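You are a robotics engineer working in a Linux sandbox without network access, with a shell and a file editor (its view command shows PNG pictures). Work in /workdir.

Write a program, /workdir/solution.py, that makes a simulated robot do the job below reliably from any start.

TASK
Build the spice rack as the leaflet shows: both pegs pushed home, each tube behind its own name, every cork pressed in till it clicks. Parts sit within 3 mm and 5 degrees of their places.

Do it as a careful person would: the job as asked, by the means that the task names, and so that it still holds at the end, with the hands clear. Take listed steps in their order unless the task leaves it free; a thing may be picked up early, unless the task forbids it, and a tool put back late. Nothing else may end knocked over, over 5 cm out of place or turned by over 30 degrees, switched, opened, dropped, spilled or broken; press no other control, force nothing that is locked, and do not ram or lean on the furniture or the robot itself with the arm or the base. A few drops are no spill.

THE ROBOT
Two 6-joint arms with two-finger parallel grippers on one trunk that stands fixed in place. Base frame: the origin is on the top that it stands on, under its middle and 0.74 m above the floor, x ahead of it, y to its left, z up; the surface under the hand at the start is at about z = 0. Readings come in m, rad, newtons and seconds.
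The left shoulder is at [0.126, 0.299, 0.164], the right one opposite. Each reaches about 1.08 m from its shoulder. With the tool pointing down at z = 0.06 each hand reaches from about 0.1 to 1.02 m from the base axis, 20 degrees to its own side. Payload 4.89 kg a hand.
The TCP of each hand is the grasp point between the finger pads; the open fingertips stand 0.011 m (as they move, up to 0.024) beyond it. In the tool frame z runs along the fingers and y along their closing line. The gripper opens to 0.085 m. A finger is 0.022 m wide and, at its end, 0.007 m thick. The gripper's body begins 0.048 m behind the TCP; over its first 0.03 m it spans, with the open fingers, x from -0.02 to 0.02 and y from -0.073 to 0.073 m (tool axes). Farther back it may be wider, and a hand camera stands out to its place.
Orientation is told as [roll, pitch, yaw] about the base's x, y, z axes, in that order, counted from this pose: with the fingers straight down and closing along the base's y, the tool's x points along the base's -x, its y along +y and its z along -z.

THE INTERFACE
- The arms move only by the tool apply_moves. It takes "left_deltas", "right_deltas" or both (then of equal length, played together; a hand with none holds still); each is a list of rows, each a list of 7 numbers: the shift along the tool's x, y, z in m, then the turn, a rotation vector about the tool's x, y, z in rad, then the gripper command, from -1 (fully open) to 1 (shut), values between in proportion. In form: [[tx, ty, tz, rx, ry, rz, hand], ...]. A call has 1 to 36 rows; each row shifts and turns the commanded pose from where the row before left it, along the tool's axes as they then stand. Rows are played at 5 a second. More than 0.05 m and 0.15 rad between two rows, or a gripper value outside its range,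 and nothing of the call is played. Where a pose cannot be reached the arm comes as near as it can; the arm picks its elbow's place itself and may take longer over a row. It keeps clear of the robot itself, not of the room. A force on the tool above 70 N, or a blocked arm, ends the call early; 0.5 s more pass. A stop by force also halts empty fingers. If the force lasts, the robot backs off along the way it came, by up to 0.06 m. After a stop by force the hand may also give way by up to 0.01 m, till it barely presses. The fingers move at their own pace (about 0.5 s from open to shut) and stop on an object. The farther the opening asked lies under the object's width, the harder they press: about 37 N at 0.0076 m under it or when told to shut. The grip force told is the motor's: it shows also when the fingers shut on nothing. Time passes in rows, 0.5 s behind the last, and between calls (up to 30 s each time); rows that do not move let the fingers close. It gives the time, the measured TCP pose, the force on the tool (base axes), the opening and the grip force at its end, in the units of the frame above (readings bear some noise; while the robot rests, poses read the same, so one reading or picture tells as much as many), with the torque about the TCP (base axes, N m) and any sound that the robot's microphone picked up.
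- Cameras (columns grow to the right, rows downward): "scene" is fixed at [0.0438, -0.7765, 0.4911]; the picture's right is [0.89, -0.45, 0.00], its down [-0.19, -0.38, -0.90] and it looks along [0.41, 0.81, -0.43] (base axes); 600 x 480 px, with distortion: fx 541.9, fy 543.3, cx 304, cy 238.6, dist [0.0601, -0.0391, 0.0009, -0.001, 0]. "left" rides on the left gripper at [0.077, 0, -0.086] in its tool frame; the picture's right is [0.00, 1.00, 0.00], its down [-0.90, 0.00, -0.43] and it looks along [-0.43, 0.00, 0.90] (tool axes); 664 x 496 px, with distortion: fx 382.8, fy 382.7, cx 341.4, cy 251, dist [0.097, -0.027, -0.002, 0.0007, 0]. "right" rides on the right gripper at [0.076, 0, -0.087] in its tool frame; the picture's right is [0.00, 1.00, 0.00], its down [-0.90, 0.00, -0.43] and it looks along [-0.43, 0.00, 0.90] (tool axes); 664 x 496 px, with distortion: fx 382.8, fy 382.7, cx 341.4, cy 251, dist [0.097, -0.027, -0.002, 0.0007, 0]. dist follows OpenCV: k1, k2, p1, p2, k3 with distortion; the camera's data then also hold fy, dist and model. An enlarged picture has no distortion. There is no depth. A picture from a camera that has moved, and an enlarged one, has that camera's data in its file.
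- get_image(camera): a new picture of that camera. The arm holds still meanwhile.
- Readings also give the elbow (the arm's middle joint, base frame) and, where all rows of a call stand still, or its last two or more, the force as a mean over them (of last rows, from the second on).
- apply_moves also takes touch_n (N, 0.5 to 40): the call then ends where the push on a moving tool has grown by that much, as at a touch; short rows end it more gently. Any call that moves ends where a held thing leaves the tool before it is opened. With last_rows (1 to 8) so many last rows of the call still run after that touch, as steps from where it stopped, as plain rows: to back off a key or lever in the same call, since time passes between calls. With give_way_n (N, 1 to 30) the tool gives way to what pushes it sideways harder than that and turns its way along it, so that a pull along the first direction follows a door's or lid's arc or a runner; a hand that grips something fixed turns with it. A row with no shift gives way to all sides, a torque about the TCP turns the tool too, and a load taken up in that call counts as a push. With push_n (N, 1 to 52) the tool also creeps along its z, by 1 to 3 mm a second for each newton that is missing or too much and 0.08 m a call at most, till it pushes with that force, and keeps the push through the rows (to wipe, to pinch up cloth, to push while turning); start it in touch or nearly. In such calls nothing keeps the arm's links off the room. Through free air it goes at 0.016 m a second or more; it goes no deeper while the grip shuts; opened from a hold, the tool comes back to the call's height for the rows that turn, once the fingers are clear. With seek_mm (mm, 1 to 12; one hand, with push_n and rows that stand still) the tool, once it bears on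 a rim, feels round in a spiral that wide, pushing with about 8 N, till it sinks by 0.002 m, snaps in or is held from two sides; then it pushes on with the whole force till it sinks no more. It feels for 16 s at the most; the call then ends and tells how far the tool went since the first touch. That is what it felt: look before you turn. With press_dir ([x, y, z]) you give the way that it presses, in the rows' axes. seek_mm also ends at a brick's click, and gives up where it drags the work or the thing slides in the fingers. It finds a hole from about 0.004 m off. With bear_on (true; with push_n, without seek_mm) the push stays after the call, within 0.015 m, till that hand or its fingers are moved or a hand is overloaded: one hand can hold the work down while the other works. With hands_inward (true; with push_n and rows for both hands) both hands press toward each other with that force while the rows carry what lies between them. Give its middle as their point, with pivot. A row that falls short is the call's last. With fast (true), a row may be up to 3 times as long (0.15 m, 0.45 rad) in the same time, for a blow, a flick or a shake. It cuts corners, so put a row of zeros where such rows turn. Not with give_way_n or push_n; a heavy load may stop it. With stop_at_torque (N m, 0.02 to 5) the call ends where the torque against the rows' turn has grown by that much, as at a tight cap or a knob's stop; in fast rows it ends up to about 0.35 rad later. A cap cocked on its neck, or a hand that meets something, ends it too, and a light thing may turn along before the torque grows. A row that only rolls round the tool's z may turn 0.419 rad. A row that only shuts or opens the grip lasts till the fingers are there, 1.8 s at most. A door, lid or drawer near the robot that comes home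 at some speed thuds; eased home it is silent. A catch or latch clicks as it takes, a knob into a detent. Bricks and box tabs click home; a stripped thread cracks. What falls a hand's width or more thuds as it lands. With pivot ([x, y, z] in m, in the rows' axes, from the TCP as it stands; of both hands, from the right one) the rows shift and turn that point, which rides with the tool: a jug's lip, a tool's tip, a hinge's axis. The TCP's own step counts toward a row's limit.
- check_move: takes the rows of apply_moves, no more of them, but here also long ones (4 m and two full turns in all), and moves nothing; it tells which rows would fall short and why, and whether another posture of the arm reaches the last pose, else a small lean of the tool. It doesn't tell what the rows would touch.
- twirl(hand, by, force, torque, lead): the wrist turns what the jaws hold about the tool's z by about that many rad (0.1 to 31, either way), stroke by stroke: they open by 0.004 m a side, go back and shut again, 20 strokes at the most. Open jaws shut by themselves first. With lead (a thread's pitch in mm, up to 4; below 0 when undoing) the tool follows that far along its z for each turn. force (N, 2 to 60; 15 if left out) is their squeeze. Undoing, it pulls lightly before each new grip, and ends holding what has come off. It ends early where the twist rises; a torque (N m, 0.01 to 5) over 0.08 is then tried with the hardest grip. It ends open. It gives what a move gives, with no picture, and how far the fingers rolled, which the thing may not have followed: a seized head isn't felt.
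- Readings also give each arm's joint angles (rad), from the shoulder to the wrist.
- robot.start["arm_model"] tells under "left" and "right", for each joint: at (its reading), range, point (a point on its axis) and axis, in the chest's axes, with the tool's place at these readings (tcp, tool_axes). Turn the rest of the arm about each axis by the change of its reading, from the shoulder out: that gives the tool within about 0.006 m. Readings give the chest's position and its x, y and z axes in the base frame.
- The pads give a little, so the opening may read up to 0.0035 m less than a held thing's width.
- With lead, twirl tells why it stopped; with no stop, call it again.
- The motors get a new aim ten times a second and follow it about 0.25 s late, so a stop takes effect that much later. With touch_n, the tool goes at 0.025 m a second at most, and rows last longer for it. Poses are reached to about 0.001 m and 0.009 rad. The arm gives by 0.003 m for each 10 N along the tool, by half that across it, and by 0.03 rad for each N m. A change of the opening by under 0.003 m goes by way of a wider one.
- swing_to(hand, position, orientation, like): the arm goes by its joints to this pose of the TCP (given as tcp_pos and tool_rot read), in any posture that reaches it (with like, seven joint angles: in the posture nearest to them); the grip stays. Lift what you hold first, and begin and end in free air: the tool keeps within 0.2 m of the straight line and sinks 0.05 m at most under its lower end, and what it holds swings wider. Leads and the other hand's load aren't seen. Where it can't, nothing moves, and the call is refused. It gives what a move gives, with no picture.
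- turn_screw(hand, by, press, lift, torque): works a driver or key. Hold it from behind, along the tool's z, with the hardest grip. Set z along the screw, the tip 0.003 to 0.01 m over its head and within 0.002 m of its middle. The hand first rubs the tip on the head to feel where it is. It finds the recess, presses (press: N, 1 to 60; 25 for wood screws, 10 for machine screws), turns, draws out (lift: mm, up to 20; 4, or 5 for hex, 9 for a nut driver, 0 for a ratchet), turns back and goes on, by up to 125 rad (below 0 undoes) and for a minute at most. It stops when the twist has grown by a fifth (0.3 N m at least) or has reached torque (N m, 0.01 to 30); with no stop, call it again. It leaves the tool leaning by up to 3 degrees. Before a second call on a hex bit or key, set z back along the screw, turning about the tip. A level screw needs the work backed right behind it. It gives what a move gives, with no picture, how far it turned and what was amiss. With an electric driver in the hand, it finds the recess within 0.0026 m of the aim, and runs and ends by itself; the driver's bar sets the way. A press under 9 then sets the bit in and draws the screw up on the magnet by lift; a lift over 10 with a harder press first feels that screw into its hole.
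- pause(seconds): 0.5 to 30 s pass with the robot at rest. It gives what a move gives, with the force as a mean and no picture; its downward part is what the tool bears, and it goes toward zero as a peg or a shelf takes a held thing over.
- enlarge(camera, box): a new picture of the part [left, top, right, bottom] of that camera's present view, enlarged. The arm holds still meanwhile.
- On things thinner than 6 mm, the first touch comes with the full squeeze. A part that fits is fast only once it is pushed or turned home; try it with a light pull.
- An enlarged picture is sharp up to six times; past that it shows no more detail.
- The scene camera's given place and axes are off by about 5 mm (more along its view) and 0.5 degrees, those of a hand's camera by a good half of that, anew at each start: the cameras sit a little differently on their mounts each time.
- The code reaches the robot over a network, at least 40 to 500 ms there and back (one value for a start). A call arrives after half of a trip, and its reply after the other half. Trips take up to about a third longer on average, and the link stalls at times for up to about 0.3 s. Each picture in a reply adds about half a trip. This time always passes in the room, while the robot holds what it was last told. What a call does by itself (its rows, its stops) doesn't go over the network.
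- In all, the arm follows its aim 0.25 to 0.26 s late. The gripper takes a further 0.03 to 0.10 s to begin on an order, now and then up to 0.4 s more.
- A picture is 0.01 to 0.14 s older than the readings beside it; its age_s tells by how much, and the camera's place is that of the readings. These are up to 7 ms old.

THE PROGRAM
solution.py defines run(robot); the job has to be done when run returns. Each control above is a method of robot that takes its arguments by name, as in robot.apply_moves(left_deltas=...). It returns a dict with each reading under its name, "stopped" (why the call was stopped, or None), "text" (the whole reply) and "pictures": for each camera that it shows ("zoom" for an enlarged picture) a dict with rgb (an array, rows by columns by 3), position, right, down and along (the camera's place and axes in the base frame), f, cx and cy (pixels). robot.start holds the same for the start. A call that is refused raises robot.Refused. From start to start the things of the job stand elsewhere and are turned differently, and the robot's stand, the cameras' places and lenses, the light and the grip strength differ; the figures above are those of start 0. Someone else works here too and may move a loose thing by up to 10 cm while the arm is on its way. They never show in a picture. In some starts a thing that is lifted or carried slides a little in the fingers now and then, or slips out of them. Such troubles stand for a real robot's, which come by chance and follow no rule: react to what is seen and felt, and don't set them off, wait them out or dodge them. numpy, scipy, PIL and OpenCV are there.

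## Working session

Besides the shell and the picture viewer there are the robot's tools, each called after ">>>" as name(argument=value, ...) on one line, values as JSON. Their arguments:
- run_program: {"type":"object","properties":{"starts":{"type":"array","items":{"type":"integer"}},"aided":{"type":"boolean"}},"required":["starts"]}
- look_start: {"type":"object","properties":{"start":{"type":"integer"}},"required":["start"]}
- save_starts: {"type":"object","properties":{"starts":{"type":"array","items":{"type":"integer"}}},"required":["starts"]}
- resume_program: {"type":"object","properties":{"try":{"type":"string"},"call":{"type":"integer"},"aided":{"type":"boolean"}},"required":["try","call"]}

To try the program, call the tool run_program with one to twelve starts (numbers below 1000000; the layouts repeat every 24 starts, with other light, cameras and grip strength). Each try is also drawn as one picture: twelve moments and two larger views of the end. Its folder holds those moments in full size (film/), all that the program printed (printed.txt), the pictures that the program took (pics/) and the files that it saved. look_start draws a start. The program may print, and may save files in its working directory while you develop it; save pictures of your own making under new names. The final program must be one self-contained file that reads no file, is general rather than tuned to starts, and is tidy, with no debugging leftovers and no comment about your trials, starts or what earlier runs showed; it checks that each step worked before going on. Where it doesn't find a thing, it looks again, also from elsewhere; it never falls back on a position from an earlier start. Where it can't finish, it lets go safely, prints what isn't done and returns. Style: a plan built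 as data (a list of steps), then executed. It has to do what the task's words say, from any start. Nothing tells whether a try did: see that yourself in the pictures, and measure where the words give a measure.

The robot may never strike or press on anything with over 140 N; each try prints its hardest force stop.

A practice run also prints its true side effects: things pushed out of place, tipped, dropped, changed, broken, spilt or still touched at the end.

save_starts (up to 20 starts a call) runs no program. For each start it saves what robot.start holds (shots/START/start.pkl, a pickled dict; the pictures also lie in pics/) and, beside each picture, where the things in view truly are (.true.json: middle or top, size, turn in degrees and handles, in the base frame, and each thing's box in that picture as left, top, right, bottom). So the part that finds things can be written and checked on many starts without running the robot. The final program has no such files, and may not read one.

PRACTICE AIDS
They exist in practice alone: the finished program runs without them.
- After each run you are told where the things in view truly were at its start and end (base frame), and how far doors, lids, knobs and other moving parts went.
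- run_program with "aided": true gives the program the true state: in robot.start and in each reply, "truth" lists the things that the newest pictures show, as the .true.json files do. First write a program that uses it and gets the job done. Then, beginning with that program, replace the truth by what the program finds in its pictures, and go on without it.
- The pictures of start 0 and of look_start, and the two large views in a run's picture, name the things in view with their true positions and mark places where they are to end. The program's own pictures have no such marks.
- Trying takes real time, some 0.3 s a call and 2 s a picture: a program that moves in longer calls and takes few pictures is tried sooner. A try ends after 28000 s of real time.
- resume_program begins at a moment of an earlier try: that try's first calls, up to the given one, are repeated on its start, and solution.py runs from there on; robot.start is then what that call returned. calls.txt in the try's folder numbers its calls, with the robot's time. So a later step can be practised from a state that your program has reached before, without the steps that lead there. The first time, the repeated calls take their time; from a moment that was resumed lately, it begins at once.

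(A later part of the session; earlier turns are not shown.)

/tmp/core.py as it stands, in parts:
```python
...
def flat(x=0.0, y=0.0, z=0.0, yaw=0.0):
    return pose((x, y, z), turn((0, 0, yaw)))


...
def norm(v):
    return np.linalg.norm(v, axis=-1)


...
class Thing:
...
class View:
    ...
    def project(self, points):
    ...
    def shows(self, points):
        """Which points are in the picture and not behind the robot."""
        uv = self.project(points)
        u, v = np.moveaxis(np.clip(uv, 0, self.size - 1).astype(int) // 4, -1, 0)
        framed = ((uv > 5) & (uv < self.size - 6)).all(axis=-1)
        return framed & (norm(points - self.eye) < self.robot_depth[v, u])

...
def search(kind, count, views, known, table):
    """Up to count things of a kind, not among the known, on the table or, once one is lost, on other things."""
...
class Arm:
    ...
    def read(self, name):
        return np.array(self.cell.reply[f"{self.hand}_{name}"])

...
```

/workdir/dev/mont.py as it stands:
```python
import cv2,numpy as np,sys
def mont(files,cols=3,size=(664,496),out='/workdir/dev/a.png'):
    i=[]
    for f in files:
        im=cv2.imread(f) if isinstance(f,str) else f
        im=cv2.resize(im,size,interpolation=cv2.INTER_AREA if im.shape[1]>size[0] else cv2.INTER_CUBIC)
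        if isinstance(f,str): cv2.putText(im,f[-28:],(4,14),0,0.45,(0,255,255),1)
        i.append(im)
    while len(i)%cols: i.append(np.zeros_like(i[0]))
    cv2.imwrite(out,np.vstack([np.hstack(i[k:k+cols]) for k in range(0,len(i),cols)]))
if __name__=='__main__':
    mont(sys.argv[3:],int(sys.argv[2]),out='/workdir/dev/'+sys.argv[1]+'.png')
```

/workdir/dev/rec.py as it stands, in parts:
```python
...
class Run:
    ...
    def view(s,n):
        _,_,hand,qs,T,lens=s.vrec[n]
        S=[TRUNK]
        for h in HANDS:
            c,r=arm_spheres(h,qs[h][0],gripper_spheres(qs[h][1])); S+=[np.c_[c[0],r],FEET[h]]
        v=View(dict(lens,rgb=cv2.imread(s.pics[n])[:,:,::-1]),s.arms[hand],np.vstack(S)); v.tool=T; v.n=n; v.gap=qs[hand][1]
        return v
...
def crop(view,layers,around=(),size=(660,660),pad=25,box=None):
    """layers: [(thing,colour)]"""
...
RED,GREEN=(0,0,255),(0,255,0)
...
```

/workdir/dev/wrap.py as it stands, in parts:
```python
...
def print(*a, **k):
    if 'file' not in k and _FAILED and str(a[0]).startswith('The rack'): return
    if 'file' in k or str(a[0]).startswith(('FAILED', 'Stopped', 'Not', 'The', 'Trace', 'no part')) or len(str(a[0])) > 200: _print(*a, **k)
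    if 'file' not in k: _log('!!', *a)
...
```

```bash
cd /workdir; python3 dev/sum.py 029 -f | python3 -c "
import sys,re
for l in sys.stdin:
    p=l.strip().split(' | ')
    print(p[0].split()[1][-3:], ' | '.join(x for x in p if 'rim' in x or '!' in x).replace('# '+p[0].split()[1],'').replace('the upright ','').replace('the cork ','').replace('the peg ','').replace('slipped out of the fingers','SLIP').replace('!!! INJECT','INJ')[:1100])
"
```

```text
169 upright 2@76 R INJ upright 2 row 3/22 at [ 452. - thud !SLIP R/45 s0.7 L rim rim rim rim rim s12.4 !stopped 12 mm short of its seat s-0.1 o0.7 | peg 2@224 R INJ peg 2 row 8/13 at [279. -11. 1 thud !SLIP DRAG !no way to grip the peg, nor to draw it o DRAG !could not be gripped where it la DRAG !could not be gripped where it la L s16.2 o14.6 PT o0.1 | tube 7@446 L rim rim s0.1 o2.0 | cork 2@498 L !the fingers did not shut on R snap s-0.1 o1.4 | cork 4@557 R INJ cork 4 row 13/17 at [264.  74. thud !SLIP L snap s-1.2 o3.1 | cork 6@619 L/30 !the left arm fell short of a pose chk chk chk chk chk chk chk chk chk chk chk chk chk chk chk chk chk chk chk chk chk oNone !!! list index out of range !!! FAILED cork 6 | cork 7@649 chk chk chk chk chk chk !the left arm would meet the robot's body chk chk chk chk chk chk !the left arm would meet the robot's body chk chk chk chk chk chk !the left arm would meet the robot's body chk chk chk chk chk chk !the left arm would meet the robot's body chk chk chk chk chk chk !the left arm would meet the robot's body chk chk chk chk chk chk !the left arm would 
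170  upright 1@56 L INJ upright 1 row 8/18 at [263.  5 !SLIP L s-0.1 o1.6 | peg 2@160 L INJ peg 2 row 6/12 at [ 377. -144. thud !SLIP R s14.9 o16.4 PT o0.9 | tube 1@209 R !no room to grip the tube that way L s-0.1 o0.9 | cork 4@419 R INJ cork 4 row 9/19 at [ 476. -198 thud, !SLIP R snap s0.1 o-0.5 | cork 7@504 R/135 INJ cork 7 row 9/28 at [ 502. -373 thud !SLIP L/45 HOLDv91[3.6, 0.2, -4.3, -0.6, -0.8, -0.6] sNone !no room to put in that way HOLDv92[-0.7, 1.6, -3.4, 0.1, 7.9, 0.2] sNone oNone oNone oNone R/45 HOLDv120[1.7, -0.5, -4.0, 0.0, 7.2, 0.0] s4.0 L snap s-0.3 o-0.9 !!! The rack is built.
174  upright 1@56 L INJ upright 1 row 12/19 at [326. 1 thud !SLIP R s31.9 !stopped 32 mm short of its seat s31.9 !stopped 32 mm short of its seat s31.9 !stopped 32 mm short of its seat !it does not go in s0.2 L/8 s30.1 !stopped 30 mm short of its seat s0.1 o1.2 | upright 2@153 R/45 !is not where it was R !is not where it was R/45 !is not where it was R/45 !is not where it was R/45 !is not where it was DRAG !could not be gripped where i oNone oNone oNone oNone !!! no part for upright 2 was found !!! FAILED upright 2 !upright 2, rail, peg 1, peg 2, tube 1, t
181  upright 1@56 L INJ upright 1 row 12/20 at [316. 1 thud !SLIP L s-0.1 o2.6 | upright 2@96 L/45 !is not where it was L/45 !is not where it was L/90 !is not where it was oNone oNone oNone oNone !!! no part for upright 2 was found !!! FAILED upright 2 !upright 2, rail, peg 1, peg 2, tube 1, t
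182  upright 1@56 L INJ upright 1 row 11/19 at [338. 2 thud !SLIP L rim s0.1 o0.5 | upright 2@102 DRAG !could not be gripped where i L/45 s1.0 L HOLDv29[-0.6, 0.9, 29.4, 5.8, 4.9, -3.0] rim rim rim s-0.1 o1.0 | peg 1@196 R !SLIP R s14.3 o14.5 PT o0.1 | peg 2@250 L INJ peg 2 row 4/14 at [414. 174. 1 thud !SLIP L rim s21.7 o23.1 PT o0.2 | tube 1@305 L HOLDv51[0.3, 0.1, 6.6, -3.1, 2.4, 0.0] rim s0.4 o1.3 | tube 7@432 L rim s-0.3 o1.8 | cork 3@498 L INJ cork 3 row 3/16 at [509. -87.  !SLIP R snap s-0.8 o-0.2 | cork 7@600 R/15 INJ cork 7 row 27/32 at [310.  -4. !SLIP R !SLIP R s6.1 o-4.3 snap PT o1.9 !!! The rack is built.
184  upright 1@56 R INJ upright 1 row 8/27 at [ 537. - thud !SLIP R s0.1 o0.3 | peg 1@142 R rim rim s13.7 o13.1 PT o-1.2 | peg 2@183 R INJ peg 2 row 15/23 at [329.  66.  thud !SLIP DRAG !could not be gripped where it la L/8 rim s14.0 o15.2 PT o0.3 | cork 3@436 L INJ cork 3 row 5/17 at [ 179. -150 thud !SLIP R snap s-0.5 o-0.5 | cork 5@498 L !is not where it was R snap s-0.6 o-0.9 | cork 6@535 L INJ cork 6 row 7/15 at [ 241. -160 thud !SLIP R/45 s-0.1 L snap s-0.5 o-1.9 | cork 7@600 L/90 s-0.2 R/45 s-0.3 R HOLDv102[-2.1, 0.8, -0.0, -1.7, -5.9, -0.0] snap s-1.3 o1.3 !!! The rack is built.
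185  upright 1@56 R INJ upright 1 row 12/31 at [ 489.  thud !SLIP R s-0.1 o0.7 | peg 1@141 R INJ peg 1 row 4/18 at [458. -86. 1 thud !SLIP R s14.1 o14.0 PT o-0.1 | cork 4@421 L INJ cork 4 row 14/17 at [232.  75. thud !SLIP L HOLDv76[-2.5, -0.3, 0.0, -0.5, -7.2, -0.0] snap s-1.4 o-0.9 | cork 6@481 R/15 INJ cork 6 row 18/25 at [270.  -1. thud !SLIP L/135 s1.1 R/45 HOLDv88[1.6, 0.4, -5.7, 0.1, 3.0, 0.1] sNone !no room to put in that way sNone sNone sNone sNone R snap s-0.1 o-0.8 | cork 7@585 R/135 sNone !no room to put in that way sNone sNone sNone sNone sNone s-0.5 R/90 s-0.2 L/45 s0.2 L !SLIP R/135 s0.3 L/45 !the fingers met something on their way t oNone oNone oNone oNone !!! no part for cork 7 was found !!! FAILED cork 7
186 upright 2@76 R INJ upright 2 row 7/29 at [ 327. - thud !SLIP R/45 s-0.2 R s-0.1 o0.8 | peg 1@157 R !is not where it was L HOLDv36[3.0, 0.1, 0.0, 2.3, -1.8, -2.4] s16.2 o16.6 PT oNone oNone !it is not in its seat oNone L HOLDv46[3.3, 0.4, 0.0, -0.1, -0.4, 0.6] s43.6 !stopped 44 mm short of its seat HOLDv47[-2.7, -0.3, -0.5, 5.9, 17.8, -4.1] rim rim rim rim rim s26.2 !stopped 26 mm short of its seat rim rim rim rim rim s31.8 !stopped 32 mm short of its seat !it does not go in HOLDv49[-0.5, -0.3, -4.6, 0.0, 182.5, 0.0] sNone sNone sNone sNone sNone sNone sNone sNone sNone sNone sNone sNone sNone sNone sNone sNone sNone sNone sNone sNone sNone sNone sNone sNone sNone sNone HOLDv75[-1.5, 1.1, 2.2, 1.7, -12.2, -5.6] s-0.4 oNone R rim rim rim rim rim s30.1 !stopped 30 mm short of its seat HOLDv81[-1.0, -0.0, -3.1, 4.5, 11.0, 4.2] s45.2 !stopped 45 mm short of its seat rim rim rim rim rim s32.4 !stopped 32 mm short of its seat !it does not go in oNone oNone R !the fingers did not shut on oNone oNone oNone oNone DRAG !no way to grip the peg, nor to draw it o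 oNone oNone oNone oNone !!! no par
187 upright 2@76 L INJ upright 2 row 2/15 at [209.  4 !SLIP L s0.1 o-0.7 | peg 2@163 R INJ peg 2 row 2/14 at [465.  86. 1 !SLIP oNone R/90 s0.0 R/45 s0.2 L s20.1 o19.4 PT o0.6 | cork 1@420 L INJ cork 1 row 7/16 at [439.  -9.  thud !SLIP oNone L snap s-0.1 o1.2 | cork 6@540 R INJ cork 6 row 2/16 at [ 369. -364 !SLIP R/135 s2.5 L/45 s-0.0 L snap s-0.6 o-1.0 | cork 7@622 DRAG !could not be gripped where it l L/45 HOLDv108[-3.1, 1.2, -0.1, 0.9, 13.4, -0.9] s0.2 R snap s-0.6 o-0.7 !!! The rack is built.
188 upright 2@76 R/8 INJ upright 2 row 21/29 at [367. 1 thud !SLIP L/90 !the fingers met something on their way t L/90 !the fingers met something on their way t L/90 !the fingers met something on their way t L/90 !the fingers met something on their way t L/90 !the fingers met something on their way t L/45 !is not where it was L/45 !is not where it was L/45 !is not where it was !!! FAILED upright 2 !upright 2, rail, peg 1, peg 2, tube 1, t
```

```bash
cd /workdir; python3 - <<'E'
import sys; sys.path.insert(0,'/workdir/dev')
from rec import *
ims=[]
for name,p in (('181',(.344,.038,.017)),('188',(.448,.189,.009)),('174',(.326,.219,.022)),('186',(.201,-.091,.028))):
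    r=Run('029_start'+name); N=max(r.vrec); p=np.array(p); c=[]
    for n in range(N-14,N+1):
        v=r.view(n)
        if v.shows(p[None])[0]: c.append((norm(v.project(p)-v.size/2)+600*norm(v.eye-p),n))
    for _,n in sorted(c)[:2]:
        v=r.view(n); uv=v.project(p); ims.append(crop(v,[(Thing('cork',flat(0,0,-1)),RED)],size=(480,480),box=[uv[0]-90,uv[1]-90,uv[0]+90,uv[1]+90]))
mont(ims,4,(480,480))
E
```

```text
(no output)
```

View /workdir/dev/a.png

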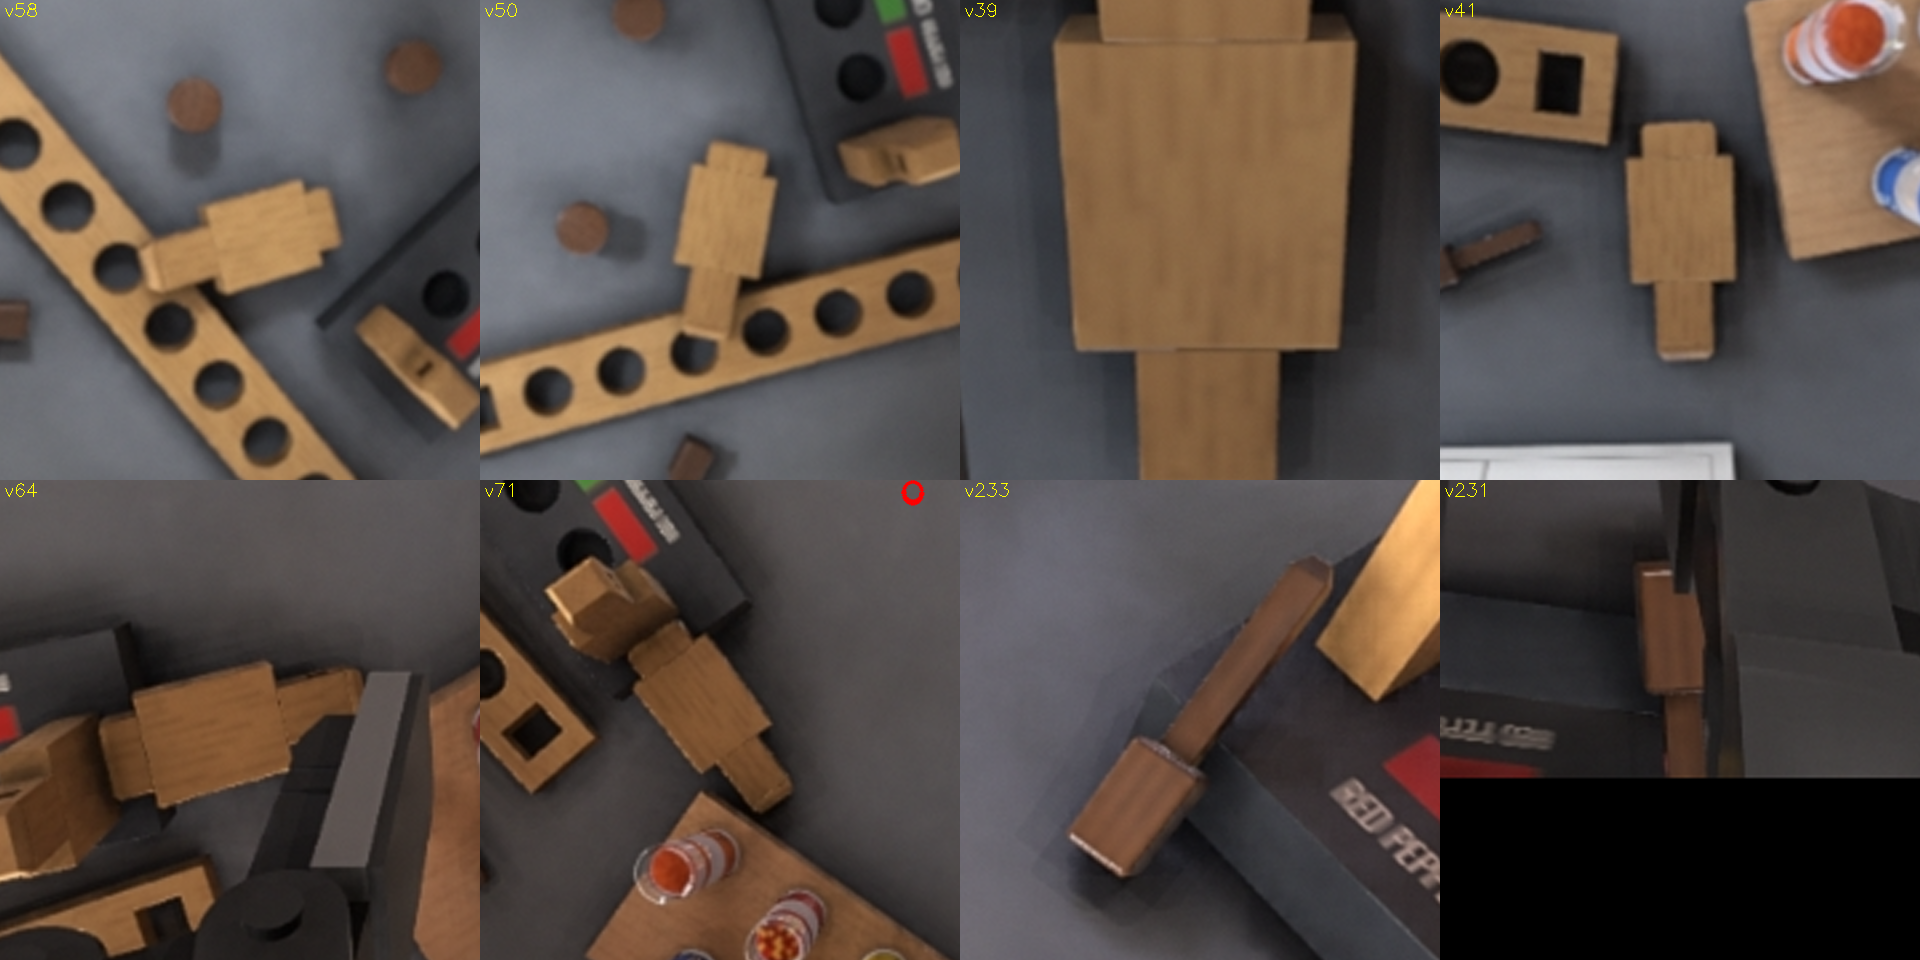

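```bash
cd /workdir; grep -A16 "== cork 6" runs/029_start169/log.txt | cut -c1-300; grep -B12 "list index" runs/029_start169/log.txt | cut -c1-200 | tail -8; echo; grep -A62 "== peg 1" runs/029_start186/log.txt | grep -v "take_stock" | cut -c1-150
```

```text
== cork 6 call 619 t=1060
pick cork  at [ 115.2 -318.3   12.5] left cost 3.3 lean 30 call 621
   fit measure_part cork v[98] s=0.68 d=[-1.8  0.9  1.1  0.   0.   0. ]
   call 624 t=1071 left pick F=[-0.2  0.4  0. ] gap=0.0423
   call 626 t=1073 left pick F=[-0.7  0.1 -0.1] gap=0.0268 left hand out of reach, approached as far as the arm can: row 3 (row 3: the arm would meet the robot's body; s
!! cork 6: the left arm fell short of a pose
   check 627  would fall short: row 1, 2, 3, 4, 5, 6, 7, 8 (row 1: the arm would meet the robot's body; short by 0.014 m and 0.0 rad; another posture of the arm reaches the last pose)
   check 628  short: row 1, 2, 3, 4, 5, 6, 7, 8, 9, 10, 11 (row 1: the arm would meet the robot's body; short by 0.013 m and 0.0 rad; another posture of the arm reaches the last pose)
   check 629  short: row 1, 2, 3, 4, 5, 6, 7, 8, 9, 10, 11 (row 1: the arm would meet the robot's body; short by 0.013 m and 0.0 rad; another posture of the arm reaches the last pose)
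   check 630  short: row 1, 2, 3, 4, 5, 6, 7, 8, 9, 10, 11 (row 1: the arm would meet the robot's body; short by 0.013 m and 0.0 rad; another posture of the arm reaches the last pose)
   check 631  short: row 1, 2, 3, 4, 5, 6, 7, 8, 9, 10, 11 (row 1: the arm would meet the robot's body; short by 0.013 m and 0.0 rad; another posture of the arm reaches the last pose)
   check 632  short: row 1, 2, 3, 4, 5, 6, 7, 8, 9, 10, 11 (row 1: the arm would meet the robot's body; short by 0.013 m and 0.0 rad; another posture of the arm reaches the last pose)
   check 633  short: row 1, 2, 3, 4, 5, 6, 7, 8, 9, 10, 11 (row 1: the arm would meet the robot's body; short by 0.013 m and 0.0 rad; another posture of the arm reaches the last pose)
   check 634  short: row 1, 2, 3, 4, 5, 6, 7, 8, 9, 10, 11 (row 1: the arm would meet the robot's body; short by 0.013 m and 0.0 rad; another posture of the arm reaches the last pose)
   check 635  short: row 1, 2, 3, 4, 5, 6, 7, 8, 9, 10, 11 (row 1: the arm would meet the robot's body; short by 0.013 m and 0.0 rad; another posture of the arm reaches the last pose)
   check 636  short: row 1, 2, 3, 4, 5, 6, 7, 8, 9, 10, 11 (row 1: the arm would meet the robot's body; short by 0.013 m and 0.0 rad; another posture of the arm reaches the last pose)
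   check 637  short: row 1, 2, 3, 4, 5, 6, 7, 8, 9, 10, 11 (row 1: the arm would meet the robot's body; short by 0.013 m and 0.0 rad; another posture of the arm reaches the last pose)
   check 646 rt: row 1, 2, 3, 4, 5, 6, 7, 8, 9, 10, 11, 12 (row 1: the arm would meet the robot's body; short by 0.014 m and 0.0 rad; another posture of the arm reaches the last pose)
   check 647 rt: row 1, 2, 3, 4, 5, 6, 7, 8, 9, 10, 11, 12 (row 1: the arm would meet the robot's body; short by 0.014 m and 0.0 rad; another posture of the arm reaches the last pose)
   check 648 rt: row 1, 2, 3, 4, 5, 6, 7, 8, 9, 10, 11, 12 (row 1: the arm would meet the robot's body; short by 0.014 m and 0.0 rad; another posture of the arm reaches the last pose)
   check 649 rt: row 1, 2, 3, 4, 5, 6, 7, 8, 9, 10, 11, 12 (row 1: the arm would meet the robot's body; short by 0.014 m and 0.0 rad; another posture of the arm reaches the last pose)
stock {'plinth': 1, 'leaflet': 1, 'rail': 1, 'block': 1, 'holder': 1, 'tube': 7, 'upright': 2, 'peg': 2, 'cork': 6} [  20. -496.] [744. 690.]
   out None
   fallen_in []
!! list index out of range

== peg 1 call 157 t=290
pick peg  at [415.   53.1   8. ] right cost 0.8 lean 0 call 159
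   fit measure_part peg v[31] s=0.00 d=[  1.    1.6   0.    0.    0.2 -73.2]
!! peg 1: the peg is not where it was
   fit follow_rack rail v[32, 33, 34] s=0.83 d=[ 0.   1.9  0.   2.5  0.  -9.9]
stock {'plinth': 1, 'leaflet': 1, 'rail': 1, 'block': 1, 'holder': 1, 'tube': 7, 'upright': 2, 'peg': 2, 'cork': 7} [  20. -598.] [742. 588.]
pick peg  at [475.   19.6   8. ] left cost 0.8 lean 0 call 175
   fit measure_part peg v[35] s=0.72 d=[ 1.5  0.5 -0.  -0.  -0.  -2. ]
   call 178 t=336 left pick F=[ 0.   0.2 -0.4] gap=0.0319
   call 180 t=339 left pick F=[-0.5 -0.4  0.2] gap=0.0161
   fit measure_hold peg v[36] s=0.66 d=[ 3.   0.1  0.   2.3 -1.8 -2.4]
   fit measure_hold peg v[36] s=0.67 d=[ 2.5  0.1  1.   2.7 -7.2 -1.9]
   fit measure_hold peg v[36] s=0.67 d=[  2.4   0.1   1.3  -0.  -21.3  -0. ]
   fit measure_hold peg v[36] s=0.68 d=[ 2.5  0.1 -7.   1.9 -6.6 -2.5]
   fit measure_hold peg v[36] s=0.67 d=[  2.3   0.1  -6.6   0.  -22.8  -0. ]
   HOLD peg v36 [ 3.   0.1  0.   2.3 -1.8 -2.4]
   fit follow_rack rail v[36] s=0.81 d=[-0.1  0.4 -0.   0.   0.   0.1]
   fit measure_seat upright v[36] s=0.62 d=[ -0.2  -0.1   0.    4.7 -16.4   0. ]
   call 185 t=352 left lead_in F=[-0.8 -0.1  0.5] gap=0.0161
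   call 190 t=360 left lead_in F=[ 0.  -0.4  1. ] gap=0.0161 stopped in row 12 (left hand): the force on the tool changed by as much as was asked; the
   short 16.2
   fit follow_rack rail v[37] s=0.79 d=[-0.2 -0.2  0.   0.   0.   0.1]
   fit stands_out peg v[37] s=0.16 d=[-4.   0.2 -0.1 -0.8  4.3  0. ]
   fit stands_out peg v[37] s=0.39 d=[-3.6  0.3 -0.1 -0.7  9.3 -0. ]
   fit stands_out peg v[37] s=0.59 d=[-2.6  0.2 -0.1 -0.3 16.7 -0. ]
   fit stands_out peg v[37] s=0.58 d=[ 4.4  0.2  0.1 -0.1 14.8 -0. ]
   out 16.6
   call 196 t=367 left push_home F=[0.  0.5 0.3] gap=0.0001
   call 197 t=371 left push_home F=[ 0.3 -0.1  0. ] gap=0.0001
   pushed True
   fit follow_rack rail v[38] s=0.76 d=[ 0.1  0.3  0.   0.  -0.   1.3]
   fit stands_out peg v[38] s=0.45 d=[  0.4   0.3   0.  -18.2   3.    0. ]
   fit stands_out peg v[38] s=0.20 d=[-3.6  0.2 -0.1 -4.5  2.6  0. ]
   fit stands_out peg v[38] s=0.13 d=[-2.9  0.1 -0.1 -2.4  1.5  0. ]
   fit stands_out peg v[38] s=0.16 d=[-1.7  0.2 -0.1 -2.8  0.5  0. ]
   out None
   fit follow_rack rail v[39, 40, 41] s=0.85 d=[ 0.2 -0.3  0.   0.1  0.  -0.5]
   fit stands_out peg v[39, 40, 41] s=0.45 d=[ -0.1   0.5   0.  -38.4  11.5  -7.6]
   fit stands_out peg v[39, 40, 41] s=0.34 d=[  0.5   4.1   0.3 -23.5  -0.7  -4.7]
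   fit stands_out peg v[39, 40, 41] s=0.08 d=[ -0.5  -1.5  -0.2  -4.9 -10.8  -1. ]
   fit stands_out peg v[39, 40, 41] s=0.09 d=[ -0.5  -2.   -0.2  15.3 -16.4   3. ]
   out None
!! peg 1: it is not in its seat
   fit follow_rack rail v[42, 43, 44] s=0.86 d=[ 0.  -3.  -0.  -2.3 -0.   8.9]
```

```bash
cd /workdir; python3 - <<'E'
import glob,re,collections
import numpy as np
there=collections.defaultdict(list); gone=collections.defaultdict(list)
for f in sorted(glob.glob('runs/02[4-9]*/log.txt')):
    L=open(f).read().split('\n'); sc=[]
    for i,l in enumerate(L):
        m=re.search(r'fit stands_out (\w+) v(\S+.*?) s=(\S+)',l)
        if m: sc.append(float(m[3])); k=m[1]
        if l.strip().startswith('out ') and sc:
            (gone if 'fallen_in' in L[i+1] else there)[k].append((max(sc),f[9:17])); sc=[]
for k in there:
    print(k,'check n',len(there[k]),'median',np.median([a for a,_ in there[k]]),sorted(there[k])[:9]); print('   fallen_in n',len(gone[k]),sorted(gone[k])[::-1][:9])
E
python3 - <<'E'
import sys; sys.path.insert(0,'/workdir/dev')
from rec import *
r=Run('029_start186'); ims=[]
for ns in ([37],[38],[39,40,41]):
    f=max([f for f in r.fits if f[5]==ns and f[1]=='stands_out'],key=lambda f:f[9])
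    for n in ns: ims.append(crop(r.view(n),[(Thing(f[2],f[4]),GREEN)],[Thing(k,T) for k,T in f[8]],(390,390),pad=15))
mont(ims,5,(390,390))
E
```

```text
upright check n 66 median 0.81 [(0.59, 'start141'), (0.73, 'start131'), (0.73, 'start146'), (0.74, 'start128'), (0.74, 'start139'), (0.75, 'start174'), (0.76, 'start128'), (0.76, 'start139'), (0.76, 'start167')]
   fallen_in n 8 [(0.13, 'start181'), (0.05, 'start181'), (0.05, 'start174'), (0.02, 'start174'), (-0.0, 'start174'), (0.0, 'start174'), (-0.09, 'start181'), (-0.11, 'start181')]
rail check n 31 median 0.88 [(0.75, 'start128'), (0.81, 'start121'), (0.82, 'start169'), (0.83, 'start159'), (0.84, 'start186'), (0.85, 'start161'), (0.86, 'start123'), (0.86, 'start126'), (0.86, 'start132')]
   fallen_in n 0 []
peg check n 125 median 0.6 [(0.35, 'start164'), (0.4, 'start162'), (0.42, 'start164'), (0.44, 'start166'), (0.45, 'start164'), (0.45, 'start186'), (0.45, 'start186'), (0.46, 'start124'), (0.46, 'start133')]
   fallen_in n 30 [(0.38, 'start186'), (0.36, 'start186'), (0.35, 'start186'), (0.34, 'start186'), (0.34, 'start186'), (0.3, 'start186'), (0.3, 'start186'), (0.22, 'start186'), (0.21, 'start186')]
tube check n 277 median 0.74 [(-0.05, 'start132'), (-0.04, 'start132'), (-0.03, 'start132'), (-0.03, 'start132'), (-0.03, 'start132'), (-0.03, 'start166'), (-0.02, 'start132'), (-0.02, 'start132'), (0.0, 'start124')]
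   fallen_in n 3 [(0.53, 'start166'), (0.48, 'start166'), (0.19, 'start164')]
cork check n 222 median 0.67 [(0.48, 'start182'), (0.54, 'start128'), (0.54, 'start182'), (0.55, 'start134'), (0.57, 'start141'), (0.57, 'start182'), (0.57, 'start187'), (0.58, 'start121'), (0.58, 'start121')]
   fallen_in n 19 [(0.23, 'start162'), (0.21, 'start185'), (0.14, 'start162'), (0.11, 'start187'), (0.11, 'start164'), (0.1, 'start162'), (0.1, 'start162'), (0.09, 'start185'), (0.09, 'start170')]
```

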